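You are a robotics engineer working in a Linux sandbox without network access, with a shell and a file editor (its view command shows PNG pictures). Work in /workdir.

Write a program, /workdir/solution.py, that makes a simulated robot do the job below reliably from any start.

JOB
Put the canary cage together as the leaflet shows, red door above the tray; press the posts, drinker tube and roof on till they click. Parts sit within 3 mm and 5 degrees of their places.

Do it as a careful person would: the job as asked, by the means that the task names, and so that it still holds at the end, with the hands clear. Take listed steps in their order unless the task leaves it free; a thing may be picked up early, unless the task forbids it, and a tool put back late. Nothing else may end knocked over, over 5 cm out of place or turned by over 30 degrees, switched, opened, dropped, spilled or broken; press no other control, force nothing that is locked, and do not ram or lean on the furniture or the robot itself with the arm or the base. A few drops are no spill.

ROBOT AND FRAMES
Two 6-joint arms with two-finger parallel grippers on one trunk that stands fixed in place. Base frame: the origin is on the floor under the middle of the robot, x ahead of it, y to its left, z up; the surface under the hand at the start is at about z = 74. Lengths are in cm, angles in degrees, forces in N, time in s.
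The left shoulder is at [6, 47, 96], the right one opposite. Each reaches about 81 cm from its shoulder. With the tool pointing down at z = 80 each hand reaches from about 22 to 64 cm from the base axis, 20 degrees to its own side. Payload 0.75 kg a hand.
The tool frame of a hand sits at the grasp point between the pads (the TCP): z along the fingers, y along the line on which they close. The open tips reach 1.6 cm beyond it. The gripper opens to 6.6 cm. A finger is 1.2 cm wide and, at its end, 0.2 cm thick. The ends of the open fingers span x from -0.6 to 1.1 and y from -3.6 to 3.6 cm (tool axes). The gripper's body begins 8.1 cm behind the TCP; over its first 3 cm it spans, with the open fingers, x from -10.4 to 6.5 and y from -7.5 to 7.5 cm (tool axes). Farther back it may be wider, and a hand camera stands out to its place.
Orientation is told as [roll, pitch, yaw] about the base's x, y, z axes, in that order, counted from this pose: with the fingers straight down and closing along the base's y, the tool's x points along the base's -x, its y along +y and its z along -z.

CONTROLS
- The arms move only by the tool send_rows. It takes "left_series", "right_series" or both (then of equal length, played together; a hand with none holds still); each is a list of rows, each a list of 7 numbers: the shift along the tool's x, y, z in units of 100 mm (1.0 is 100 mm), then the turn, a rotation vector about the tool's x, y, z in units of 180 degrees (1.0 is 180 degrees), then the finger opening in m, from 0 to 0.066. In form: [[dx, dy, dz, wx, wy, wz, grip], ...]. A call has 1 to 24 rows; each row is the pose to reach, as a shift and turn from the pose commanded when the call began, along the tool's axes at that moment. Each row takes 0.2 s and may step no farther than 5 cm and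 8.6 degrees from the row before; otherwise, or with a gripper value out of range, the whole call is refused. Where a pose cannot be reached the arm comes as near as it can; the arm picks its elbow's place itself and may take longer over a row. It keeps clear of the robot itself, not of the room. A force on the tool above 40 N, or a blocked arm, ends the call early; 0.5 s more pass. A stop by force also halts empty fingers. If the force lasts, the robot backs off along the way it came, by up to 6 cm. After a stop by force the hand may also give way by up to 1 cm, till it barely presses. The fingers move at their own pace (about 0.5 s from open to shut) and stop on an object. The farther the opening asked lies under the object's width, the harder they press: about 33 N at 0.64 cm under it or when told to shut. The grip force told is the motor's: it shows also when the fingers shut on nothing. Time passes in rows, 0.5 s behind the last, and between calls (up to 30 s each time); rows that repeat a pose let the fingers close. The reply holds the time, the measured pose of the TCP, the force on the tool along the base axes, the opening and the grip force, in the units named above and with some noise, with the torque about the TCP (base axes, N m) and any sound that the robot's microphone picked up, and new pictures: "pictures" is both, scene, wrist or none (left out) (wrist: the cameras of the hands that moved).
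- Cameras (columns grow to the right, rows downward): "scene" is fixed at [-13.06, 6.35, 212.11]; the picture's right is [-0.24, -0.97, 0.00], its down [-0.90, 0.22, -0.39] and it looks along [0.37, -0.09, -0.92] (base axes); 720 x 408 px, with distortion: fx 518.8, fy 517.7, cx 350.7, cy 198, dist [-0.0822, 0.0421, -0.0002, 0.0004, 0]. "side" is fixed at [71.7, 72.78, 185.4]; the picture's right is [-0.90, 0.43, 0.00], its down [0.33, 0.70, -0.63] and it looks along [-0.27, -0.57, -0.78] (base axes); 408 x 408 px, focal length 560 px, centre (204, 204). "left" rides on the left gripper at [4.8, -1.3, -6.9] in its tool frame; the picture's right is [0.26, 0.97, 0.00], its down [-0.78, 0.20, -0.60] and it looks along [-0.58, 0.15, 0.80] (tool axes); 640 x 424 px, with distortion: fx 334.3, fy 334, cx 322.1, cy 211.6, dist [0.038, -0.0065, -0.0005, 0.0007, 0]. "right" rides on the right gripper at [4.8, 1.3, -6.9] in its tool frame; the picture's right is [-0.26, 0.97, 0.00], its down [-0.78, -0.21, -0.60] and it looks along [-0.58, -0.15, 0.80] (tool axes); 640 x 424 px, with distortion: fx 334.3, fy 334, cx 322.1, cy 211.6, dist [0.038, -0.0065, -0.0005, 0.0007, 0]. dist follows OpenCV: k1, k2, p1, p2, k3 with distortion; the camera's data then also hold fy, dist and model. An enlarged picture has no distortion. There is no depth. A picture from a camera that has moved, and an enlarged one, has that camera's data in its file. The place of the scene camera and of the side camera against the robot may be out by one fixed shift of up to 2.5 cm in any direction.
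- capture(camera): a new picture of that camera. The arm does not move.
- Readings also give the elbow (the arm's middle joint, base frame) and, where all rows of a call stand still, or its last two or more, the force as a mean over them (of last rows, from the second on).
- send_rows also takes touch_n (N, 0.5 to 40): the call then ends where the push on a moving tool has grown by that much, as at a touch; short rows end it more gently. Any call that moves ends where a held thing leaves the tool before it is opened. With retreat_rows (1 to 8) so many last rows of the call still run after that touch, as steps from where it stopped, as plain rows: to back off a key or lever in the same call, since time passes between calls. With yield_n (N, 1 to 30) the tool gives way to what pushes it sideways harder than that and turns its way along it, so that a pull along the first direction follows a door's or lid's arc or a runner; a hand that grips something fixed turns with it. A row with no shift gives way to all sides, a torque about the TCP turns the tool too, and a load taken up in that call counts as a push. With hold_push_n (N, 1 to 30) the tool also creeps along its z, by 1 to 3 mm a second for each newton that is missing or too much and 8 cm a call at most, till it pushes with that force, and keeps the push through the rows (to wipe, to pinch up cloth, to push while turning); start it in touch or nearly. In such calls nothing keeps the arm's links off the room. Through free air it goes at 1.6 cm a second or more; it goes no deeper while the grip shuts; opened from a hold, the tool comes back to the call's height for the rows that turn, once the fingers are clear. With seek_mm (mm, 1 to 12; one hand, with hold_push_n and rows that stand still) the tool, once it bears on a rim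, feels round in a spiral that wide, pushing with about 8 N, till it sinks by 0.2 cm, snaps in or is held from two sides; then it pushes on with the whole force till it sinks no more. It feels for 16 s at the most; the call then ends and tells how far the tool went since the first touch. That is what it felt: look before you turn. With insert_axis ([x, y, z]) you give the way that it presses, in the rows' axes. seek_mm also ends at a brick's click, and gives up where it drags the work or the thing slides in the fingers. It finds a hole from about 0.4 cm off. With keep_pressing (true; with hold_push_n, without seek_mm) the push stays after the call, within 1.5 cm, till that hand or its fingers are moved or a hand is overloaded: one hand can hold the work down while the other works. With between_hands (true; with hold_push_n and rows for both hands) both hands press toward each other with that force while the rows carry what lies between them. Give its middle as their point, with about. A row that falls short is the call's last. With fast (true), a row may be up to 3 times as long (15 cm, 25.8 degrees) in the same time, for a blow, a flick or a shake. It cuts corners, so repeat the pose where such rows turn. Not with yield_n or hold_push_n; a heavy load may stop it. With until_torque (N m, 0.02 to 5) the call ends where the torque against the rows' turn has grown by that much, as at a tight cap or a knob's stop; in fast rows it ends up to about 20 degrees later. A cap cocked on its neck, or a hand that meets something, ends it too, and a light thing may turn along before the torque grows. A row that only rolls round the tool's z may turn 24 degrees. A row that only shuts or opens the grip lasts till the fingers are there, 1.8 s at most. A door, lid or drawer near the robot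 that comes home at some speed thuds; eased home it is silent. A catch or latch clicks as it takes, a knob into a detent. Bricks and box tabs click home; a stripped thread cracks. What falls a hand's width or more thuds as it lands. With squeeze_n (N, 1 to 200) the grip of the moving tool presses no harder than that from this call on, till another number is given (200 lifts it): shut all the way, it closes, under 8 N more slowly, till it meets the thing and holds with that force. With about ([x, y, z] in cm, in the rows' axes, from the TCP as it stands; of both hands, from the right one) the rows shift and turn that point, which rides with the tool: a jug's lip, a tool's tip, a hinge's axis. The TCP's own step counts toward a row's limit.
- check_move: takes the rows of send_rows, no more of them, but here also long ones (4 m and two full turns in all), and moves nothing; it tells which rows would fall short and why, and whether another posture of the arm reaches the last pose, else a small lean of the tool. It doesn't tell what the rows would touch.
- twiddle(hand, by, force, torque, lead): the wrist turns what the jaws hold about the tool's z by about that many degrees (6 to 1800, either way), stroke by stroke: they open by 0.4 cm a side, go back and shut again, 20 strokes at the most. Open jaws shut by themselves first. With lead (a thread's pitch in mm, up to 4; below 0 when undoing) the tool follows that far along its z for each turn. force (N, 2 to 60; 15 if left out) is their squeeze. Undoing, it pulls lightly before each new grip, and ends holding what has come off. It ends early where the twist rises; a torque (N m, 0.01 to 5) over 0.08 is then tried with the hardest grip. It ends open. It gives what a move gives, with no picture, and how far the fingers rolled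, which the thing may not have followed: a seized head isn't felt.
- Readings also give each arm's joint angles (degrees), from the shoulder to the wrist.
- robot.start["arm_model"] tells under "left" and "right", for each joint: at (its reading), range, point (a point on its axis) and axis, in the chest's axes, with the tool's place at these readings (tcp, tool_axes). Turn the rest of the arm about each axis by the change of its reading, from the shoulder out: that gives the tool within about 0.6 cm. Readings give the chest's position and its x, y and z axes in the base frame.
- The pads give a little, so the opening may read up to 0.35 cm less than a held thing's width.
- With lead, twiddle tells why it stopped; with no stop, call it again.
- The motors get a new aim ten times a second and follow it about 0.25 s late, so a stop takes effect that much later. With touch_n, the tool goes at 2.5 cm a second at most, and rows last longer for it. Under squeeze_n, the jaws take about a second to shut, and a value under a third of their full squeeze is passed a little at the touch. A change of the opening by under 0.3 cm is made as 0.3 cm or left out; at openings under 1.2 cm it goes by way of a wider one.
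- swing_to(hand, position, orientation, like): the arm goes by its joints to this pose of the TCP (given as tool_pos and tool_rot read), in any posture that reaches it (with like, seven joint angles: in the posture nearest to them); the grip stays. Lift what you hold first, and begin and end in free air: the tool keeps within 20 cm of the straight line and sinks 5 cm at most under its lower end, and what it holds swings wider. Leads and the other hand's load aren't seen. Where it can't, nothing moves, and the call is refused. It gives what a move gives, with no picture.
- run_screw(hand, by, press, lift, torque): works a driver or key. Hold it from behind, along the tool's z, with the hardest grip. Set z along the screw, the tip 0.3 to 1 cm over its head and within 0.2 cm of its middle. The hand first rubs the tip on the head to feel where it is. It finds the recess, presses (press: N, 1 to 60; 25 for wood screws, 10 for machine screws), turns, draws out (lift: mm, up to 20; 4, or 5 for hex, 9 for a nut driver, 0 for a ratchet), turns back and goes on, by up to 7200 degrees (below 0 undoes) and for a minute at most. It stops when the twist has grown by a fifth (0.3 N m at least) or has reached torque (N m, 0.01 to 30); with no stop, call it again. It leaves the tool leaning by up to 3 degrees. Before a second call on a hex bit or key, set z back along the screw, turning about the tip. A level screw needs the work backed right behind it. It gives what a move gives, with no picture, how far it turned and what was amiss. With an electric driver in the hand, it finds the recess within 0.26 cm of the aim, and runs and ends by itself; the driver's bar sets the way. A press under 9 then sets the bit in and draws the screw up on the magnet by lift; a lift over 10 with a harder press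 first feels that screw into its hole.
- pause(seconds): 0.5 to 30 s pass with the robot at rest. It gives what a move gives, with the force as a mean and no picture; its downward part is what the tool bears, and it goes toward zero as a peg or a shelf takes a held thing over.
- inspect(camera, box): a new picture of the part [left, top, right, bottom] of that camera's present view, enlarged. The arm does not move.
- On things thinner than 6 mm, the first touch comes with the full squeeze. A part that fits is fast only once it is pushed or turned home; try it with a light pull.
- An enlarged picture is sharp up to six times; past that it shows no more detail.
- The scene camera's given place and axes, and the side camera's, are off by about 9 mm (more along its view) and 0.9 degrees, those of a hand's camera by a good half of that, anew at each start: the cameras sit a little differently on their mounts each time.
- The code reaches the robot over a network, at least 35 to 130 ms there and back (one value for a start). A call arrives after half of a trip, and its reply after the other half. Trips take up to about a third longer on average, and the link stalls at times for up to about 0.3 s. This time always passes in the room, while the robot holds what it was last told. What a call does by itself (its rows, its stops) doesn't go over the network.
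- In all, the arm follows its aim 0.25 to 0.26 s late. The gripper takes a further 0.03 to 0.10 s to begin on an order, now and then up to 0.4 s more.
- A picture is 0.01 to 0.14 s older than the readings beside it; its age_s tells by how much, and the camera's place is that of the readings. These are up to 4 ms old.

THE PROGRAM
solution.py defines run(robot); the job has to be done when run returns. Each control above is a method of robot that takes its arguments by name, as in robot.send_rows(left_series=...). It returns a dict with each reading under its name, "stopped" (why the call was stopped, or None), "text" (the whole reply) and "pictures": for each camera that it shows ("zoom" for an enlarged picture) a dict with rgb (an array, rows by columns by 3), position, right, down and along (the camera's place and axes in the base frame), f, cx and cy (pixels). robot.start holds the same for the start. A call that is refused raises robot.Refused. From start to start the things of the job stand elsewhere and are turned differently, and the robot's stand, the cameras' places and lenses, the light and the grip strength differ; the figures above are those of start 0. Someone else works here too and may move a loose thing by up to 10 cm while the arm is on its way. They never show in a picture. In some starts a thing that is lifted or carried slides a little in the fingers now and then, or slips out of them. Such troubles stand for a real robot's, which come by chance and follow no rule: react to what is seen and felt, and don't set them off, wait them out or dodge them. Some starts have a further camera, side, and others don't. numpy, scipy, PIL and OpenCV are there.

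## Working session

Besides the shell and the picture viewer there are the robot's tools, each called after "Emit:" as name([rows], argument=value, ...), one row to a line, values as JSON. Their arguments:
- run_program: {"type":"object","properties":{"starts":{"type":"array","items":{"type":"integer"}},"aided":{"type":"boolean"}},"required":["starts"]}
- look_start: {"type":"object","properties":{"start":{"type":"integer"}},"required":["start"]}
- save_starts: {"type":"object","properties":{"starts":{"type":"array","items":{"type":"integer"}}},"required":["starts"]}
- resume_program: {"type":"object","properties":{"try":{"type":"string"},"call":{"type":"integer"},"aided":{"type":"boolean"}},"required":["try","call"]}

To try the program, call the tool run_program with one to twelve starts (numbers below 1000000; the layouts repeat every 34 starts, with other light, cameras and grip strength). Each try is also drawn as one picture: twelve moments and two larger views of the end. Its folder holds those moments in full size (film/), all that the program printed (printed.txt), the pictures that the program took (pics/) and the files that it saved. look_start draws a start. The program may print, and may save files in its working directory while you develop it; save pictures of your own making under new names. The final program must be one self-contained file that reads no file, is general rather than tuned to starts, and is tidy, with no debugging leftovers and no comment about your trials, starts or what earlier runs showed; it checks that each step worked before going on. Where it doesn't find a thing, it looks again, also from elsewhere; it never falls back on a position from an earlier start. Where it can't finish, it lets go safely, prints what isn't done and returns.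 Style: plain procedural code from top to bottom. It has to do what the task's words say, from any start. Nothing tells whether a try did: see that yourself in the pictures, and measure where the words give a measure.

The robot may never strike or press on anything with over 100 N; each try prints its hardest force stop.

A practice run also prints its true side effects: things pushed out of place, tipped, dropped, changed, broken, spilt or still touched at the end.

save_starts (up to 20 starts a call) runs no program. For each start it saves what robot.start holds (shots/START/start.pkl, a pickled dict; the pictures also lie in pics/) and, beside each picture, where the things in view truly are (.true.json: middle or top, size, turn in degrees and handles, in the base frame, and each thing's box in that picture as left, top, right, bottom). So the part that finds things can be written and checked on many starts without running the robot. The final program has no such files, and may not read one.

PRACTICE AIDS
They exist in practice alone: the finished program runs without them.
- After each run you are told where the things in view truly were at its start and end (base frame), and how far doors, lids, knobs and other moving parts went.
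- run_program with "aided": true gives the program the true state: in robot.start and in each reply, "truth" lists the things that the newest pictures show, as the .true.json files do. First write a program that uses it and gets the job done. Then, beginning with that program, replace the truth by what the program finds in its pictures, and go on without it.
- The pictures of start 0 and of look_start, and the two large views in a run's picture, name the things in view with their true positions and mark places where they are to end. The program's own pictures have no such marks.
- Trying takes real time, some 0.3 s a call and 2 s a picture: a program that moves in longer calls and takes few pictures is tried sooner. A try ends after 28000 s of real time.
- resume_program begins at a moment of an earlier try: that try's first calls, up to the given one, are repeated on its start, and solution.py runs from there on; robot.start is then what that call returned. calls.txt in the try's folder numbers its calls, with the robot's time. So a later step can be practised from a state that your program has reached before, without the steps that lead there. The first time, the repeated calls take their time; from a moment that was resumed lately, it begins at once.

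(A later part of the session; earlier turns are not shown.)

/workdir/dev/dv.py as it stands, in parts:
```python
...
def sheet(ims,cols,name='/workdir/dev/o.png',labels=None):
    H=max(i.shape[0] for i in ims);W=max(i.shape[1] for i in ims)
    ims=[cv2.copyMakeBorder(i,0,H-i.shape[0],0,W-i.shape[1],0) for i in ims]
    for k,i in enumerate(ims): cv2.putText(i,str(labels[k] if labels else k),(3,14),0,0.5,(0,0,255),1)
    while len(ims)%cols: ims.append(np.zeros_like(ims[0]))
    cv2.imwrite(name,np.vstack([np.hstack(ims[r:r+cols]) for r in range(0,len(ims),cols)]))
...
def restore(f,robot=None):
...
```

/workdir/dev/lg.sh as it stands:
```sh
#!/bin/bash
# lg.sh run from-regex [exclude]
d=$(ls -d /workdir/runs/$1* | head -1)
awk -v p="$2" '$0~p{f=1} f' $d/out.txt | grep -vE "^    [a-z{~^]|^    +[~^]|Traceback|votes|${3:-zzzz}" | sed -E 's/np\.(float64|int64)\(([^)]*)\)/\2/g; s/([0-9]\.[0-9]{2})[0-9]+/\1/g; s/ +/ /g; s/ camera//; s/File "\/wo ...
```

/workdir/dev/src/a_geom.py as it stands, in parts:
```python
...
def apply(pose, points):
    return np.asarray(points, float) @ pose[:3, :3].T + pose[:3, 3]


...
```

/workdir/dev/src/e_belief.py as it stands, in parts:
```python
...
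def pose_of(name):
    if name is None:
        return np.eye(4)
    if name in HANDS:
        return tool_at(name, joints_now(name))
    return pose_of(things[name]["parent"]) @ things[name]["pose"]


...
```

Emit:
run_program(starts=[0,1,2,4,5,6], aided=true)

```text
start 0: the program ran to its end; ended at 114 s after 45 calls; force stops 0; side effects: none; picture: runs/026_start0/film.png
truly, at the start (base frame, cm): cage base middle [38.9, -5.4, 76.3], turned 86.0 degrees; dirt tray middle [23.8, 27.4, 75.0], turned -90.0 degrees; floor grille middle [21.3, -28.2, 75.1], turned -90.0 degrees; door panel middle [43.3, 25.3, 81.5], turned -91.0 degrees; clip panel middle [46.4, 25.2, 81.5], turned 89.0 degrees; end panel middle [37.8, 32.6, 81.5], turned -91.0 degrees; end panel middle [37.4, 18.2, 81.5], turned -91.0 degrees; perch middle [33.9, -29.2, 75.8], turned 5.0 degrees; perch middle [37.5, -28.9, 75.8], turned 5.0 degrees; cuttlebone middle [48.9, -22.0, 77.5], turned -25.0 degrees; seed feeder middle [40.3, -56.2, 76.0], turned -137.0 degrees; seed feeder middle [31.6, -53.0, 76.0], turned 52.0 degrees; drinker foot middle [25.9, -14.4, 76.1], turned 95.0 degrees; corner post middle [53.7, 4.4, 83.0], turned -82.0 degrees; corner post middle [54.4, -0.6, 83.0], turned -82.0 degrees; corner post middle [55.1, -5.5, 83.0], turned -82.0 degrees
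truly, at the end (base frame, cm): cage base middle [38.9, -5.4, 76.3], turned 86.0 degrees; dirt tray middle [23.8, 27.4, 75.0], turned -90.0 degrees; floor grille middle [21.3, -28.2, 75.1], turned -90.0 degrees; door panel middle [43.3, 25.3, 81.5], turned -91.0 degrees; clip panel middle [46.4, 25.2, 81.5], turned 89.0 degrees; end panel middle [37.8, 32.6, 81.5], turned -91.0 degrees; end panel middle [37.4, 18.2, 81.5], turned -91.0 degrees; perch middle [33.9, -29.2, 75.8], turned 5.0 degrees; perch middle [37.5, -28.9, 75.8], turned 5.0 degrees; cuttlebone middle [48.9, -22.0, 77.5], turned -25.0 degrees; seed feeder middle [40.3, -56.2, 76.0], turned -137.0 degrees; seed feeder middle [31.6, -53.0, 76.0], turned 52.0 degrees; drinker foot middle [25.9, -14.4, 76.1], turned 95.0 degrees; corner post middle [53.7, 4.4, 83.0], turned -82.0 degrees; corner post middle [54.4, -0.6, 83.0], turned -82.0 degrees; corner post middle [55.1, -5.5, 83.0], turned -82.0 degrees
done 1 cpu 82 rss ['214452']

start 1: the program ran to its end; ended at 172 s after 65 calls; force stops 0; side effects: none; picture: runs/026_start1/film.png
truly, at the start (base frame, cm): cage base middle [45.5, -13.0, 76.3], turned -94.0 degrees; dirt tray middle [34.9, 25.3, 75.0], turned -102.0 degrees; floor grille middle [29.3, -32.1, 75.1], turned -87.0 degrees; door panel middle [58.8, 19.4, 81.5], turned -107.0 degrees; clip panel middle [61.7, 18.5, 81.5], turned 73.0 degrees; end panel middle [55.4, 28.0, 81.5], turned -107.0 degrees; end panel middle [51.2, 14.2, 81.5], turned -107.0 degrees; perch middle [37.9, -34.0, 75.8], turned 0.0 degrees; perch middle [41.5, -34.0, 75.8], turned 0.0 degrees; cuttlebone middle [26.8, -54.9, 77.5], turned -144.0 degrees; seed feeder middle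 [25.0, -48.7, 76.0], turned -63.0 degrees; seed feeder middle [41.8, -57.6, 76.0], turned 11.0 degrees; drinker foot middle [32.1, -10.7, 76.1], turned -178.0 degrees; corner post middle [60.0, -1.4, 83.0], turned -98.0 degrees; corner post middle [59.3, -6.4, 83.0], turned -98.0 degrees; corner post middle [58.6, -11.3, 83.0], turned -98.0 degrees
truly, at the end (base frame, cm): cage base middle [45.5, -13.0, 76.3], turned -94.0 degrees; dirt tray middle [34.9, 25.3, 75.0], turned -102.0 degrees; floor grille middle [29.3, -32.1, 75.1], turned -87.0 degrees; door panel middle [58.8, 19.4, 81.5], turned -107.0 degrees; clip panel middle [61.7, 18.5, 81.5], turned 73.0 degrees; end panel middle [55.4, 28.0, 81.5], turned -107.0 degrees; end panel middle [51.2, 14.2, 81.5], turned -107.0 degrees; perch middle [37.9, -34.0, 75.8], turned 0.0 degrees; perch middle [41.5, -34.0, 75.8], turned 0.0 degrees; cuttlebone middle [26.8, -54.9, 77.5], turned -144.0 degrees; seed feeder middle [25.0, -48.7, 76.0], turned -63.0 degrees; seed feeder middle [41.8, -57.6, 76.0], turned 11.0 degrees; drinker foot middle [33.5, -56.5, 76.1], turned 179.0 degrees; corner post middle [60.0, -1.4, 83.0], turned -98.0 degrees; corner post middle [59.3, -6.4, 83.0], turned -98.0 degrees; corner post middle [58.6, -11.3, 83.0], turned -98.0 degrees
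done 1 cpu 108 rss ['217180']

start 2: the program ran to its end; ended at 1337 s after 714 calls; force stops 0; side effects: none; picture: runs/026_start2/film.png
truly, at the start (base frame, cm): cage base middle [43.9, -6.4, 76.3], turned 95.0 degrees; dirt tray middle [38.9, 21.3, 75.0], turned -98.0 degrees; floor grille middle [28.1, -40.6, 75.1], turned -88.0 degrees; door panel middle [61.9, 21.7, 81.5], turned -86.0 degrees; clip panel middle [65.0, 21.9, 81.5], turned 94.0 degrees; end panel middle [55.7, 28.5, 81.5], turned -86.0 degrees; end panel middle [56.7, 14.1, 81.5], turned -86.0 degrees; perch middle [37.9, -35.3, 75.8], turned 3.0 degrees; perch middle [41.5, -35.1, 75.8], turned 3.0 degrees; cuttlebone middle [40.7, -23.9, 77.5], turned 125.0 degrees; seed feeder middle [30.0, -55.0, 76.0], turned -19.0 degrees; seed feeder middle [45.4, -56.0, 76.0], turned -109.0 degrees; drinker foot middle [24.5, 1.9, 76.1], turned -27.0 degrees; corner post middle [57.4, -3.5, 83.0], turned -94.0 degrees; corner post middle [57.0, -8.5, 83.0], turned -94.0 degrees; corner post middle [56.6, -13.5, 83.0], turned -94.0 degrees
truly, at the end (base frame, cm): cage base middle [33.8, 2.4, 76.3], turned -89.0 degrees; dirt tray middle [31.3, 2.4, 75.4], turned -89.0 degrees; floor grille middle [33.7, 2.3, 77.7], turned -89.0 degrees; door panel middle [28.2, 2.3, 85.6], turned -89.0 degrees; clip panel middle [39.0, 2.5, 85.5], turned 91.0 degrees; end panel middle [33.5, 12.4, 85.5], turned -179.0 degrees; end panel middle [34.1, -7.6, 85.5], turned -179.0 degrees; perch middle [33.8, -2.2, 85.6], turned -89.0 degrees; perch middle [33.7, 6.9, 85.6], turned 91.0 degrees; cuttlebone middle [38.9, 2.5, 86.9], turned -89.0 degrees; seed feeder middle [33.3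, 13.8, 81.9], turned -179.0 degrees; seed feeder middle [33.9, -9.1, 81.9], turned 1.0 degrees; drinker foot middle [27.2, -4.8, 82.8], turned -89.0 degrees; corner post middle [27.5, 12.2, 85.3], turned 2.0 degrees; corner post middle [28.0, -7.8, 85.3], turned -89.0 degrees; corner post middle [39.5, 12.5, 85.3], turned 2.0 degrees
done 22 cpu 397 rss ['254984']

start 4: the program ran to its end; ended at 113 s after 46 calls; force stops 0; side effects: none; picture: runs/026_start4/film.png
truly, at the start (base frame, cm): cage base middle [47.1, 2.5, 76.3], turned -172.0 degrees; dirt tray middle [35.9, 27.7, 75.0], turned -97.0 degrees; floor grille middle [34.0, -26.7, 75.1], turned -89.0 degrees; door panel middle [55.4, 32.6, 81.5], turned -96.0 degrees; clip panel middle [58.5, 32.3, 81.5], turned 84.0 degrees; end panel middle [50.4, 40.3, 81.5], turned -96.0 degrees; end panel middle [49.0, 26.0, 81.5], turned -96.0 degrees; perch middle [42.5, -21.2, 75.8], turned 2.0 degrees; perch middle [46.1, -21.0, 75.8], turned 2.0 degrees; cuttlebone middle [41.9, -44.0, 77.5], turned -170.0 degrees; seed feeder middle [44.0, -52.5, 76.0], turned -104.0 degrees; seed feeder middle [45.2, -38.6, 76.0], turned 9.0 degrees; drinker foot middle [30.5, -12.0, 76.1], turned -68.0 degrees; corner post middle [64.5, 3.0, 83.0], turned -81.0 degrees; corner post middle [65.3, -2.0, 83.0], turned -81.0 degrees; corner post middle [66.1, -6.9, 83.0], turned -81.0 degrees
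truly, at the end (base frame, cm): cage base middle [47.1, 2.5, 76.3], turned -172.0 degrees; dirt tray middle [35.9, 27.7, 75.0], turned -97.0 degrees; floor grille middle [34.0, -26.7, 75.1], turned -89.0 degrees; door panel middle [55.4, 32.6, 81.5], turned -96.0 degrees; clip panel middle [58.5, 32.3, 81.5], turned 84.0 degrees; end panel middle [50.4, 40.3, 81.5], turned -96.0 degrees; end panel middle [49.0, 26.0, 81.5], turned -96.0 degrees; perch middle [42.5, -21.2, 75.8], turned 2.0 degrees; perch middle [46.1, -21.0, 75.8], turned 2.0 degrees; cuttlebone middle [41.9, -44.0, 77.5], turned -170.0 degrees; seed feeder middle [44.0, -52.5, 76.0], turned -104.0 degrees; seed feeder middle [45.2, -38.6, 76.0], turned 9.0 degrees; drinker foot middle [30.5, -12.0, 76.1], turned -68.0 degrees; corner post middle [64.5, 3.0, 83.0], turned -81.0 degrees; corner post middle [65.3, -2.0, 83.0], turned -81.0 degrees; corner post middle [66.1, -6.9, 83.0], turned -81.0 degrees
done 1 cpu 73 rss ['215992']

start 5: the program ran to its end; ended at 1226 s after 647 calls; force stops 0; side effects: none; picture: runs/026_start5/film.png
truly, at the start (base frame, cm): cage base middle [45.2, -2.8, 76.3], turned -94.0 degrees; dirt tray middle [33.7, 36.3, 75.0], turned -92.0 degrees; floor grille middle [28.3, -27.0, 75.1], turned -90.0 degrees; door panel middle [54.3, 27.7, 81.5], turned -101.0 degrees; clip panel middle [57.3, 27.2, 81.5], turned 79.0 degrees; end panel middle [49.9, 35.9, 81.5], turned -101.0 degrees; end panel middle [47.3, 21.7, 81.5], turned -101.0 degrees; perch middle [37.7, -23.5, 75.8], turned 0.0 degrees; perch middle [41.3, -23.5, 75.8], turned 0.0 degrees; cuttlebone middle [28.3, 3.0, 77.5], turned 16.0 degrees; seed feeder middle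 [41.4, -54.9, 76.0], turned -54.0 degrees; seed feeder middle [28.5, -44.1, 76.0], turned 86.0 degrees; drinker foot middle [34.8, 20.0, 76.1], turned 99.0 degrees; corner post middle [61.0, 3.5, 83.0], turned -99.0 degrees; corner post middle [60.2, -1.4, 83.0], turned -99.0 degrees; corner post middle [59.4, -6.3, 83.0], turned -99.0 degrees
truly, at the end (base frame, cm): cage base middle [33.9, -1.8, 76.3], turned -91.0 degrees; dirt tray middle [31.4, -1.7, 75.4], turned -91.0 degrees; floor grille middle [33.9, -1.9, 77.7], turned 89.0 degrees; door panel middle [28.3, -1.8, 85.6], turned -91.0 degrees; clip panel middle [39.1, -1.8, 85.5], turned 89.0 degrees; end panel middle [33.8, -11.9, 85.5], turned 179.0 degrees; end panel middle [34.0, 8.2, 85.5], turned 179.0 degrees; perch middle [33.8, 2.7, 85.6], turned -90.0 degrees; perch middle [33.7, -6.3, 85.6], turned -90.0 degrees; cuttlebone middle [39.0, -1.8, 86.9], turned -91.0 degrees; seed feeder middle [33.7, -13.3, 81.9], turned -1.0 degrees; seed feeder middle [34.0, 9.7, 81.9], turned 179.0 degrees; drinker foot middle [27.1, -9.1, 82.8], turned -91.0 degrees; corner post middle [28.0, 8.3, 85.3], turned -180.0 degrees; corner post middle [27.7, -11.7, 85.3], turned 180.0 degrees; corner post middle [39.7, -11.9, 85.3], turned 179.0 degrees
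done 22 cpu 381 rss ['256236']

start 6: the program ran to its end; ended at 1290 s after 644 calls; force stops 0; side effects: none; picture: runs/026_start6/film.png
truly, at the start (base frame, cm): cage base middle [45.4, -8.1, 76.3], turned -92.0 degrees; dirt tray middle [35.8, 18.7, 75.0], turned -91.0 degrees; floor grille middle [27.2, -31.8, 75.1], turned -92.0 degrees; door panel middle [60.1, 27.4, 81.5], turned -61.0 degrees; clip panel middle [62.8, 28.9, 81.5], turned 119.0 degrees; end panel middle [51.6, 30.9, 81.5], turned -61.0 degrees; end panel middle [58.5, 18.3, 81.5], turned -61.0 degrees; perch middle [37.3, -29.3, 75.8], turned 1.0 degrees; perch middle [40.9, -29.2, 75.8], turned 1.0 degrees; cuttlebone middle [44.6, -51.7, 77.5], turned 101.0 degrees; seed feeder middle [37.3, -60.0, 76.0], turned -139.0 degrees; seed feeder middle [51.2, -53.6, 76.0], turned -42.0 degrees; drinker foot middle [26.8, -0.8, 76.1], turned 55.0 degrees; corner post middle [57.6, 6.2, 83.0], turned -81.0 degrees; corner post middle [58.4, 1.3, 83.0], turned -81.0 degrees; corner post middle [59.1, -3.6, 83.0], turned -81.0 degrees
truly, at the end (base frame, cm): cage base middle [34.3, -2.2, 76.3], turned -89.0 degrees; dirt tray middle [31.9, -2.1, 75.4], turned -89.0 degrees; floor grille middle [34.2, -2.1, 77.7], turned 91.0 degrees; door panel middle [28.7, -2.2, 85.6], turned -89.0 degrees; clip panel middle [39.5, -2.0, 85.5], turned 91.0 degrees; end panel middle [34.0, 7.9, 85.5], turned -179.0 degrees; end panel middle [34.5, -12.2, 85.5], turned -179.0 degrees; perch middle [34.3, -6.6, 85.6], turned -89.0 degrees; perch middle [34.2, 2.4, 85.6], turned 91.0 degrees; cuttlebone middle [39.4, -2.0, 86.9], turned -89.0 degrees; seed feeder middle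 [34.5, -13.7, 81.9], turned 1.0 degrees; seed feeder middle [34.0, 9.3, 81.9], turned -179.0 degrees; drinker foot middle [27.7, -9.3, 82.8], turned -89.0 degrees; corner post middle [28.1, 7.7, 85.3], turned -90.0 degrees; corner post middle [28.5, -12.3, 85.3], turned 0.0 degrees; corner post middle [40.5, -12.1, 85.3], turned 1.0 degrees
done 22 cpu 388 rss ['254060']
```

```bash
cd /workdir/runs; for d in 02[6-9]* 03*; do echo "== $d"; grep -E "trying again|stopped|Error|Trouble|^dv\." $d/out.txt | cut -c1-220; done
```

```text
== 026_start0
tray site: there is no room to slide the tray in; trying again
tray site: there is no room to slide the tray in; trying again
tray site: there is no room to slide the tray in; trying again
tray site: there is no room to slide the tray in; trying again
    raise Trouble("there is no room to slide the tray in")
dv.Trouble: there is no room to slide the tray in
== 026_start1
tray site: the arms can't bring the tube to its place; trying again
tray site: the arms can't bring the tube to its place; trying again
tray site: the arms can't bring the tube to its place; trying again
tray site: the arms can't bring the tube to its place; trying again
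    raise Trouble(f"the arms can't bring the {kind_of(name)} to its place")
dv.Trouble: the arms can't bring the tube to its place
== 026_start2
grille: the grille is not in its place; trying again
grille: the grille is not in its place; trying again
== 026_start4
tray site: there is no room to slide the tray in; trying again
tray site: there is no room to slide the tray in; trying again
tray site: there is no room to slide the tray in; trying again
tray site: there is no room to slide the tray in; trying again
    raise Trouble("there is no room to slide the tray in")
dv.Trouble: there is no room to slide the tray in
== 026_start5
== 026_start6
== 03*grep: 03*/out.txt: No such file or directory
```

```bash
cd /workdir/dev; for s in 0 4 1; do echo "=== $s"; ./lg.sh 026_start$s "checkpoint s1" "settle|votes" | cut -c1-400 | head -32; done
```

```text
=== 0
 81.8 == checkpoint s1 cpu 44
 81.8 errors base -0.1,0.0,-0.0/-0 tray -0.1,0.1,0.0/0 gril -0.1,0.0,0.0/0 door -0.1,0.1,0.0/-0 clip -0.1,0.1,-0.0/-0 end -0.1,0.1,0.1/-0 end -0.1,0.2,0.0/-0 perc -0.1,0.
 81.8 STEP 1 tray site
 81.8 sight scene roof: share 0.79 d2 0.3 [-0.06 -0.07 -0.15 -0. 0.03 0.01]
 81.8 sight scene grille: share 0.83 d2 0.2 [ 0.01 0.02 0.08 -0. 0.03 -0.02]
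 81.8 sight scene feeder 1: share 0.77 d2 0.2 [-0.02 -0.09 -0.15 -0.04 -0.01 0.01]
 81.8 sight scene feeder 2: share 0.84 d2 0.4 [ 0.02 0.17 -0.27 0. -0.02 0.14]
 81.8 sight scene foot: share 0.72 d2 0.3 [-0.05 -0.08 -0.31 -0.01 0.06 0.16]
 81.8 sight scene cuttlebone: share 0.57 d2 0.3 [ 0.02 0.01 0.02 -0.08 0.01 0. ]
 81.8 sight scene base: share 0.93 d2 0.3 [0.01 0.02 0.09 0. 0. 0.01]
 81.8 sight scene tray: share 0.81 d2 0.7 [ 0.02 -0.03 0.04 -0.03 0.03 0.02]
 81.8 sight scene tube: share 0.85 d2 0.9 [-0.03 -0.67 0.19 0.05 -0.06 0. ]
 81.8 tray site cost inf
 81.8 == checkpoint trouble cpu 51
tray site: there is no room to slide the tray in; trying again
 81.8 sight scene roof: share 0.80 d2 0.2 [-0.04 -0.06 -0.12 -0. 0.03 0.01]
 81.8 sight scene grille: share 0.83 d2 0.1 [ 0.02 0.02 0.08 -0. 0.03 -0.02]
 81.8 sight scene feeder 1: share 0.77 d2 0.1 [-0.02 -0.07 -0.12 -0.04 -0.02 0.01]
 81.8 sight scene feeder 2: share 0.84 d2 0.3 [ 0.01 0.16 -0.25 -0.03 -0.02 0.11]
 81.8 sight scene foot: share 0.72 d2 0.2 [-0.05 -0.09 -0.31 0. 0.05 0.05]
 81.8 sight scene cuttlebone: share 0.57 d2 0.2 [ 0.02 0.01 0.02 -0.07 0.01 0.03]
 81.8 sight scene base: share 0.93 d2 0.2 [ 0.01 0.03 0.09 -0. 0. 0.01]
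 81.8 sight scene tray: share 0.80 d2 0.5 [ 0.02 -0.03 0.06 -0.03 0.03 0.01]
 81.8 sight scene tube: share 0.85 d2 0.8 [-0.03 -0.65 0.18 0.04 -0.05 0. ]
 81.8 tray site cost inf
 81.8 == checkpoint trouble cpu 59
tray site: there is no room to slide the tray in; trying again
 81.8 sight scene roof: share 0.80 d2 0.2 [-0.05 -0.06 -0.13 -0.01 0.02 0. ]
 81.8 sight scene grille: share 0.83 d2 0.1 [ 0.01 0.02 0.07 -0. 0.03 -0.01]
 81.8 sight scene feeder 1: share 0.78 d2 0.1 [-0.02 -0.08 -0.14 -0.04 -0.01 0.01]
 81.8 sight scene feeder 2: share 0.84 d2 0.3 [ 0.01 0.14 -0.22 -0.04 -0.02 0.07]
 81.8 sight scene foot: share 0.72 d2 0.2 [-0.05 -0.08 -0.27 -0.01 0.05 0.06]
=== 4
 89.5 == checkpoint s1 cpu 44
 89.5 errors base -0.1,0.2,-0.0/0 tray -0.2,0.2,-0.0/0 gril 0.1,0.2,0.0/0 door -0.2,0.3,0.0/1 clip -0.2,0.3,-0.0/1 end -0.2,0.3,0.1/1 end -0.1,0.3,0.1/1 perc 0.0,0.2,-0.0
 89.5 STEP 1 tray site
 89.5 sight scene roof: share 0.80 d2 0.7 [-0.01 -0.06 -0.12 -0.02 -0.01 0.02]
 89.5 sight scene grille: share 0.93 d2 0.2 [ 0.01 -0. 0.09 -0. 0.01 -0.01]
 89.5 sight scene feeder 1: share 0.81 d2 0.8 [ 0.13 0.12 -0.4 0.02 -0.02 -0.05]
 89.5 sight scene feeder 2: share 0.67 d2 0.4 [ 0. -0.01 -0.02 -0.1 0.03 0.21]
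 89.5 sight scene foot: share 0.71 d2 0.2 [ 0.01 -0. 0.09 0.01 0.04 0.08]
 89.5 sight scene cuttlebone: share 0.77 d2 0.2 [-0.01 0.02 0.1 0.07 0.01 0.04]
 89.5 sight scene base: share 0.83 d2 1.5 [ 0.01 0.03 0.16 -0.03 -0.02 0.01]
 89.5 sight scene tray: share 0.61 d2 0.5 [ 0.03 -0.01 0.11 0.03 -0.01 0.01]
 89.5 sight scene tube: share 0.81 d2 0.4 [-0.02 -0.38 -0.02 0.01 -0.06 0.01]
 89.5 tray site cost inf
 89.5 == checkpoint trouble cpu 50
tray site: there is no room to slide the tray in; trying again
 89.5 sight scene roof: share 0.80 d2 0.4 [-0.01 -0.05 -0.11 -0.02 -0. 0.01]
 89.5 sight scene grille: share 0.94 d2 0.2 [ 0.01 0. 0.08 -0. 0.01 -0.01]
 89.5 sight scene feeder 1: share 0.80 d2 0.6 [ 0.13 0.11 -0.39 0.02 -0.03 -0.02]
 89.5 sight scene feeder 2: share 0.67 d2 0.3 [ 0.01 -0.02 -0.04 -0.1 0.03 0.18]
 89.5 sight scene foot: share 0.73 d2 0.2 [0.01 0. 0.06 0. 0.03 0.09]
 89.5 sight scene cuttlebone: share 0.77 d2 0.1 [-0. 0.02 0.08 0.05 0.01 0.02]
 89.5 sight scene base: share 0.84 d2 0.7 [ 0.01 0.02 0.12 -0.02 -0.01 0.01]
 89.5 sight scene tray: share 0.61 d2 0.4 [ 0.03 -0.01 0.11 0.03 -0.01 0. ]
 89.5 sight scene tube: share 0.81 d2 0.4 [-0.02 -0.38 -0.02 0.01 -0.04 0.01]
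 89.5 tray site cost inf
 89.5 == checkpoint trouble cpu 56
tray site: there is no room to slide the tray in; trying again
 89.5 sight scene roof: share 0.80 d2 0.3 [-0.01 -0.04 -0.1 -0.01 -0. 0.01]
 89.5 sight scene grille: share 0.94 d2 0.1 [ 0.01 0. 0.08 -0. 0.01 -0.01]
 89.5 sight scene feeder 1: share 0.82 d2 0.4 [ 0.11 0.09 -0.34 0.04 -0.04 -0.03]
 89.5 sight scene feeder 2: share 0.67 d2 0.2 [ 0.01 -0.02 -0.04 -0.09 0.03 0.14]
 89.5 sight scene foot: share 0.72 d2 0.1 [ 0. -0. 0.07 0.01 0.02 0.05]
=== 1
 91.3 == checkpoint s1 cpu 43
 91.3 errors base -0.0,0.6,-0.0/1 tray -0.5,0.4,-0.0/0 gril 0.2,0.3,0.0/1 door -0.5,0.8,0.0/1 clip -0.4,0.8,-0.0/1 end -0.6,0.7,0.1/1 end -0.4,0.7,0.1/1 perc 0.3,0.4,-0.0
 91.3 STEP 1 tray site
 91.3 sight scene base: share 0.78 d2 0.2 [ 0.02 -0.02 0.09 0.02 0.01 0.01]
 91.3 sight scene roof: share 0.85 d2 0.2 [ 0.01 0. 0.05 -0.01 0.02 -0.03]
 91.3 sight scene grille: share 0.85 d2 0.1 [ 0. -0. 0.05 0. 0.01 0. ]
 91.3 sight scene feeder 1: share 0.64 d2 0.8 [-0. 0.01 0.08 -0.01 0.11 -0. ]
 91.3 sight scene foot: share 0.61 d2 0.0 [ 0. -0. -0. 0.01 0.01 -0.05]
 91.3 sight scene tube: share 0.92 d2 0.3 [ 0.03 -0.26 -0.01 0.01 0.05 -0.01]
 91.3 sight scene cuttlebone: share 0.78 d2 0.3 [ 0.01 0.01 0.08 0.08 -0. -0.05]
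 91.3 sight scene tray: share 0.81 d2 0.5 [0.07 0.01 0.16 0.01 0.01 0. ]
 91.3 tray site cost 5.37
 91.3 tray site [ 45.45 -12.44 73.97] -93.09 cage site [34. -2. 74.] -90.0
 91.3 plan foot {'cost': 3.64, 'hand': 'right', 'hold': 0.2, 'stop': array([ 34. , -54.8, 74. ]), 'new hold': 0.2}
 109.0 sight right foot: share 0.71 d2 0.2 [-0.03 -0.02 0.02 0.13 -0.14 -0.14]
 110.6 sight right foot: share 0.72 d2 1.1 [-0.04 -0.05 0.02 0.14 -0.2 -0.04]
 110.6 measure foot doubt 0.18 {'foot': [True]}
 117.2 grip right foot width 2.84 of 3.00 off [-0.03 0.06 -0.13 -0.28 -0.15 0.05]
 118.5 sight right foot: share 0.68 d2 0.5 [ 0.07 0.07 -0.08 0.24 -0.21 -0.09]
 118.5 plan foot {'cost': 3.39, 'hand': 'right', 'hold': 0.0, 'stop': array([ 34. , -54.8, 74. ]), 'new hold': 0.2}
 129.7 sight right foot: share 0.69 d2 0.2 [-0.01 -0.02 0.01 0.12 -0.12 0.1 ]
 129.7 plan tube {'cost': inf}
 129.7 == checkpoint trouble cpu 62
tray site: the arms can't bring the tube to its place; trying again
 136.0 sight scene base: share 0.78 d2 0.1 [ 0.01 -0.01 0.07 0.01 0. -0. ]
 136.0 sight scene roof: share 0.85 d2 0.1 [ 0.01 0. 0.02 -0.01 0.01 -0.02]
 136.0 sight scene grille: share 0.85 d2 0.0 [ 0. -0. 0.04 -0. 0. 0. ]
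 136.0 sight scene feeder 1: share 0.64 d2 0.5 [-0. 0.01 0.07 -0.01 0.09 0. ]
 136.0 sight scene foot: share 0.70 d2 0.1 [-0.04 0.01 0.05 0.04 0.03 0.12]
 136.0 sight scene tube: share 0.92 d2 0.2 [ 0.03 -0.27 -0.01 0.01 0.05 -0.01]
 136.0 sight scene cuttlebone: share 0.80 d2 0.3 [ 0.02 0.02 0.11 0.1 -0. -0. ]
 136.0 sight scene tray: share 0.79 d2 0.4 [ 0.06 -0. 0.14 0.01 0. -0. ]
```

```bash
cd /workdir/dev; cat > t.py <<'E'
from dry import *
ims=[]
for s in (0,4,1,2,5,6):
    restore(glob.glob(f'/workdir/runs/026_start{s}/cp/*_s1.pkl')[0])
    im=np.dstack([np.clip(state.table*25,0,160).astype('u1')]*3)
    def dot(P,c):
        for p in P:
            i,j=np.round((p[:2]-PLAN[0,0,:2])/CELL).astype(int)
            if 0<=i<im.shape[0] and 0<=j<im.shape[1]: im[i,j]=c
    dot(state.clutter,(0,0,255))
    for n,t in things.items():
        if t['shape']: dot(apply(pose_of(n),t['shape']['fine']),(0,255,0) if n in SMALL else (255,200,0))
    ims.append(im[::-1,::-1].copy())
sheet(ims,3,labels=[0,4,1,2,5,6])
E
python t.py
```

```text
(no output)
```

View /workdir/dev/o.png

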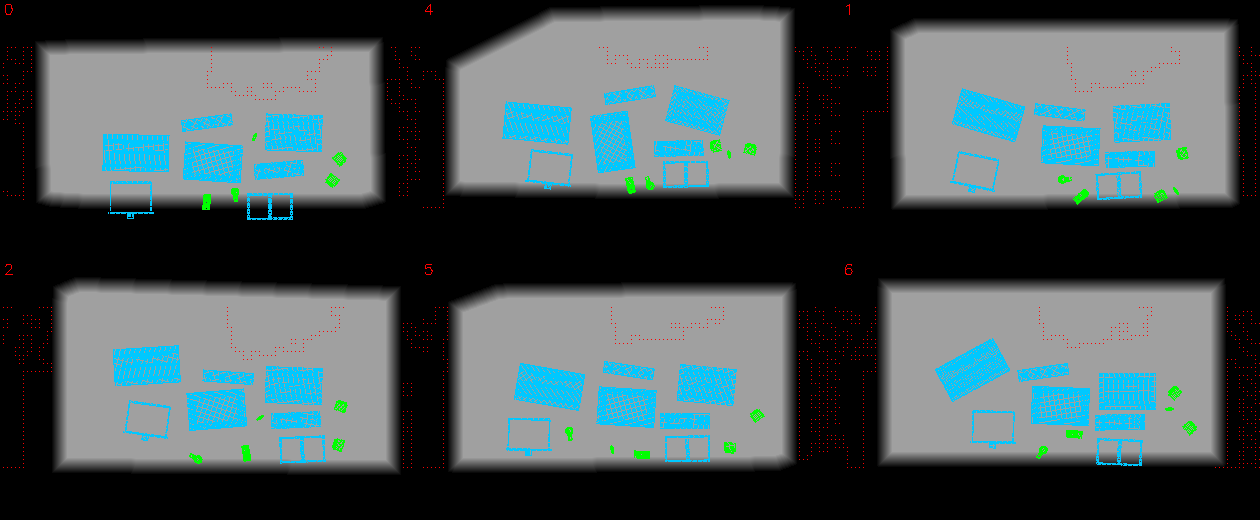

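```bash
cd /workdir/dev; wc -l src/*.py; ls; ls ../runs | tail -20
```

```text
   229 src/a_geom.py
   145 src/b_shapes.py
   209 src/c_vision.py
    86 src/d_arm.py
   123 src/e_belief.py
   266 src/f_motion.py
   210 src/g_look.py
   228 src/h_survey.py
   300 src/i_plan.py
   152 src/j_hands.py
   112 src/k_sites.py
   247 src/l_seat.py
   157 src/m_run.py
  2464 total
__pycache__
armdata.pkl
cp.py
dall.sh
dall.txt
dry
dry.py
dry_a.txt
dry_b.txt
dv.py
e.py
ev.py
exp.py
fd.pkl
hv.py
kin0.py
lay
lg.sh
lib0.py
m.py
m_cuttle.py
m_feeder.py
m_fing.py
m_foot.py
m_grille.py
m_panel.py
m_perch.py
m_post.py
m_rack.py
m_roof.py
m_tray.py
m_tube.py
mont.py
o.png
o1.png
o1.txt
o2.txt
ortho.py
ortho0.png
ortho1.png
ov
ovs.py
p.prof
plot.py
rot.py
scenes0.png
scenes1.png
scenes2.png
scenes3.png
scenes4.png
scenes5.png
src
sub.py
t.py
t2.py
ts.py
vw.py
wb.py
why.py
016_start3
017_start0
017_start1
017_start2
017_start3
018_start1
018_start3
019_start3
020_start3
021_start3
022_start3
023_start3
024_start3
025_start3
026_start0
026_start1
026_start2
026_start4
026_start5
026_start6
```

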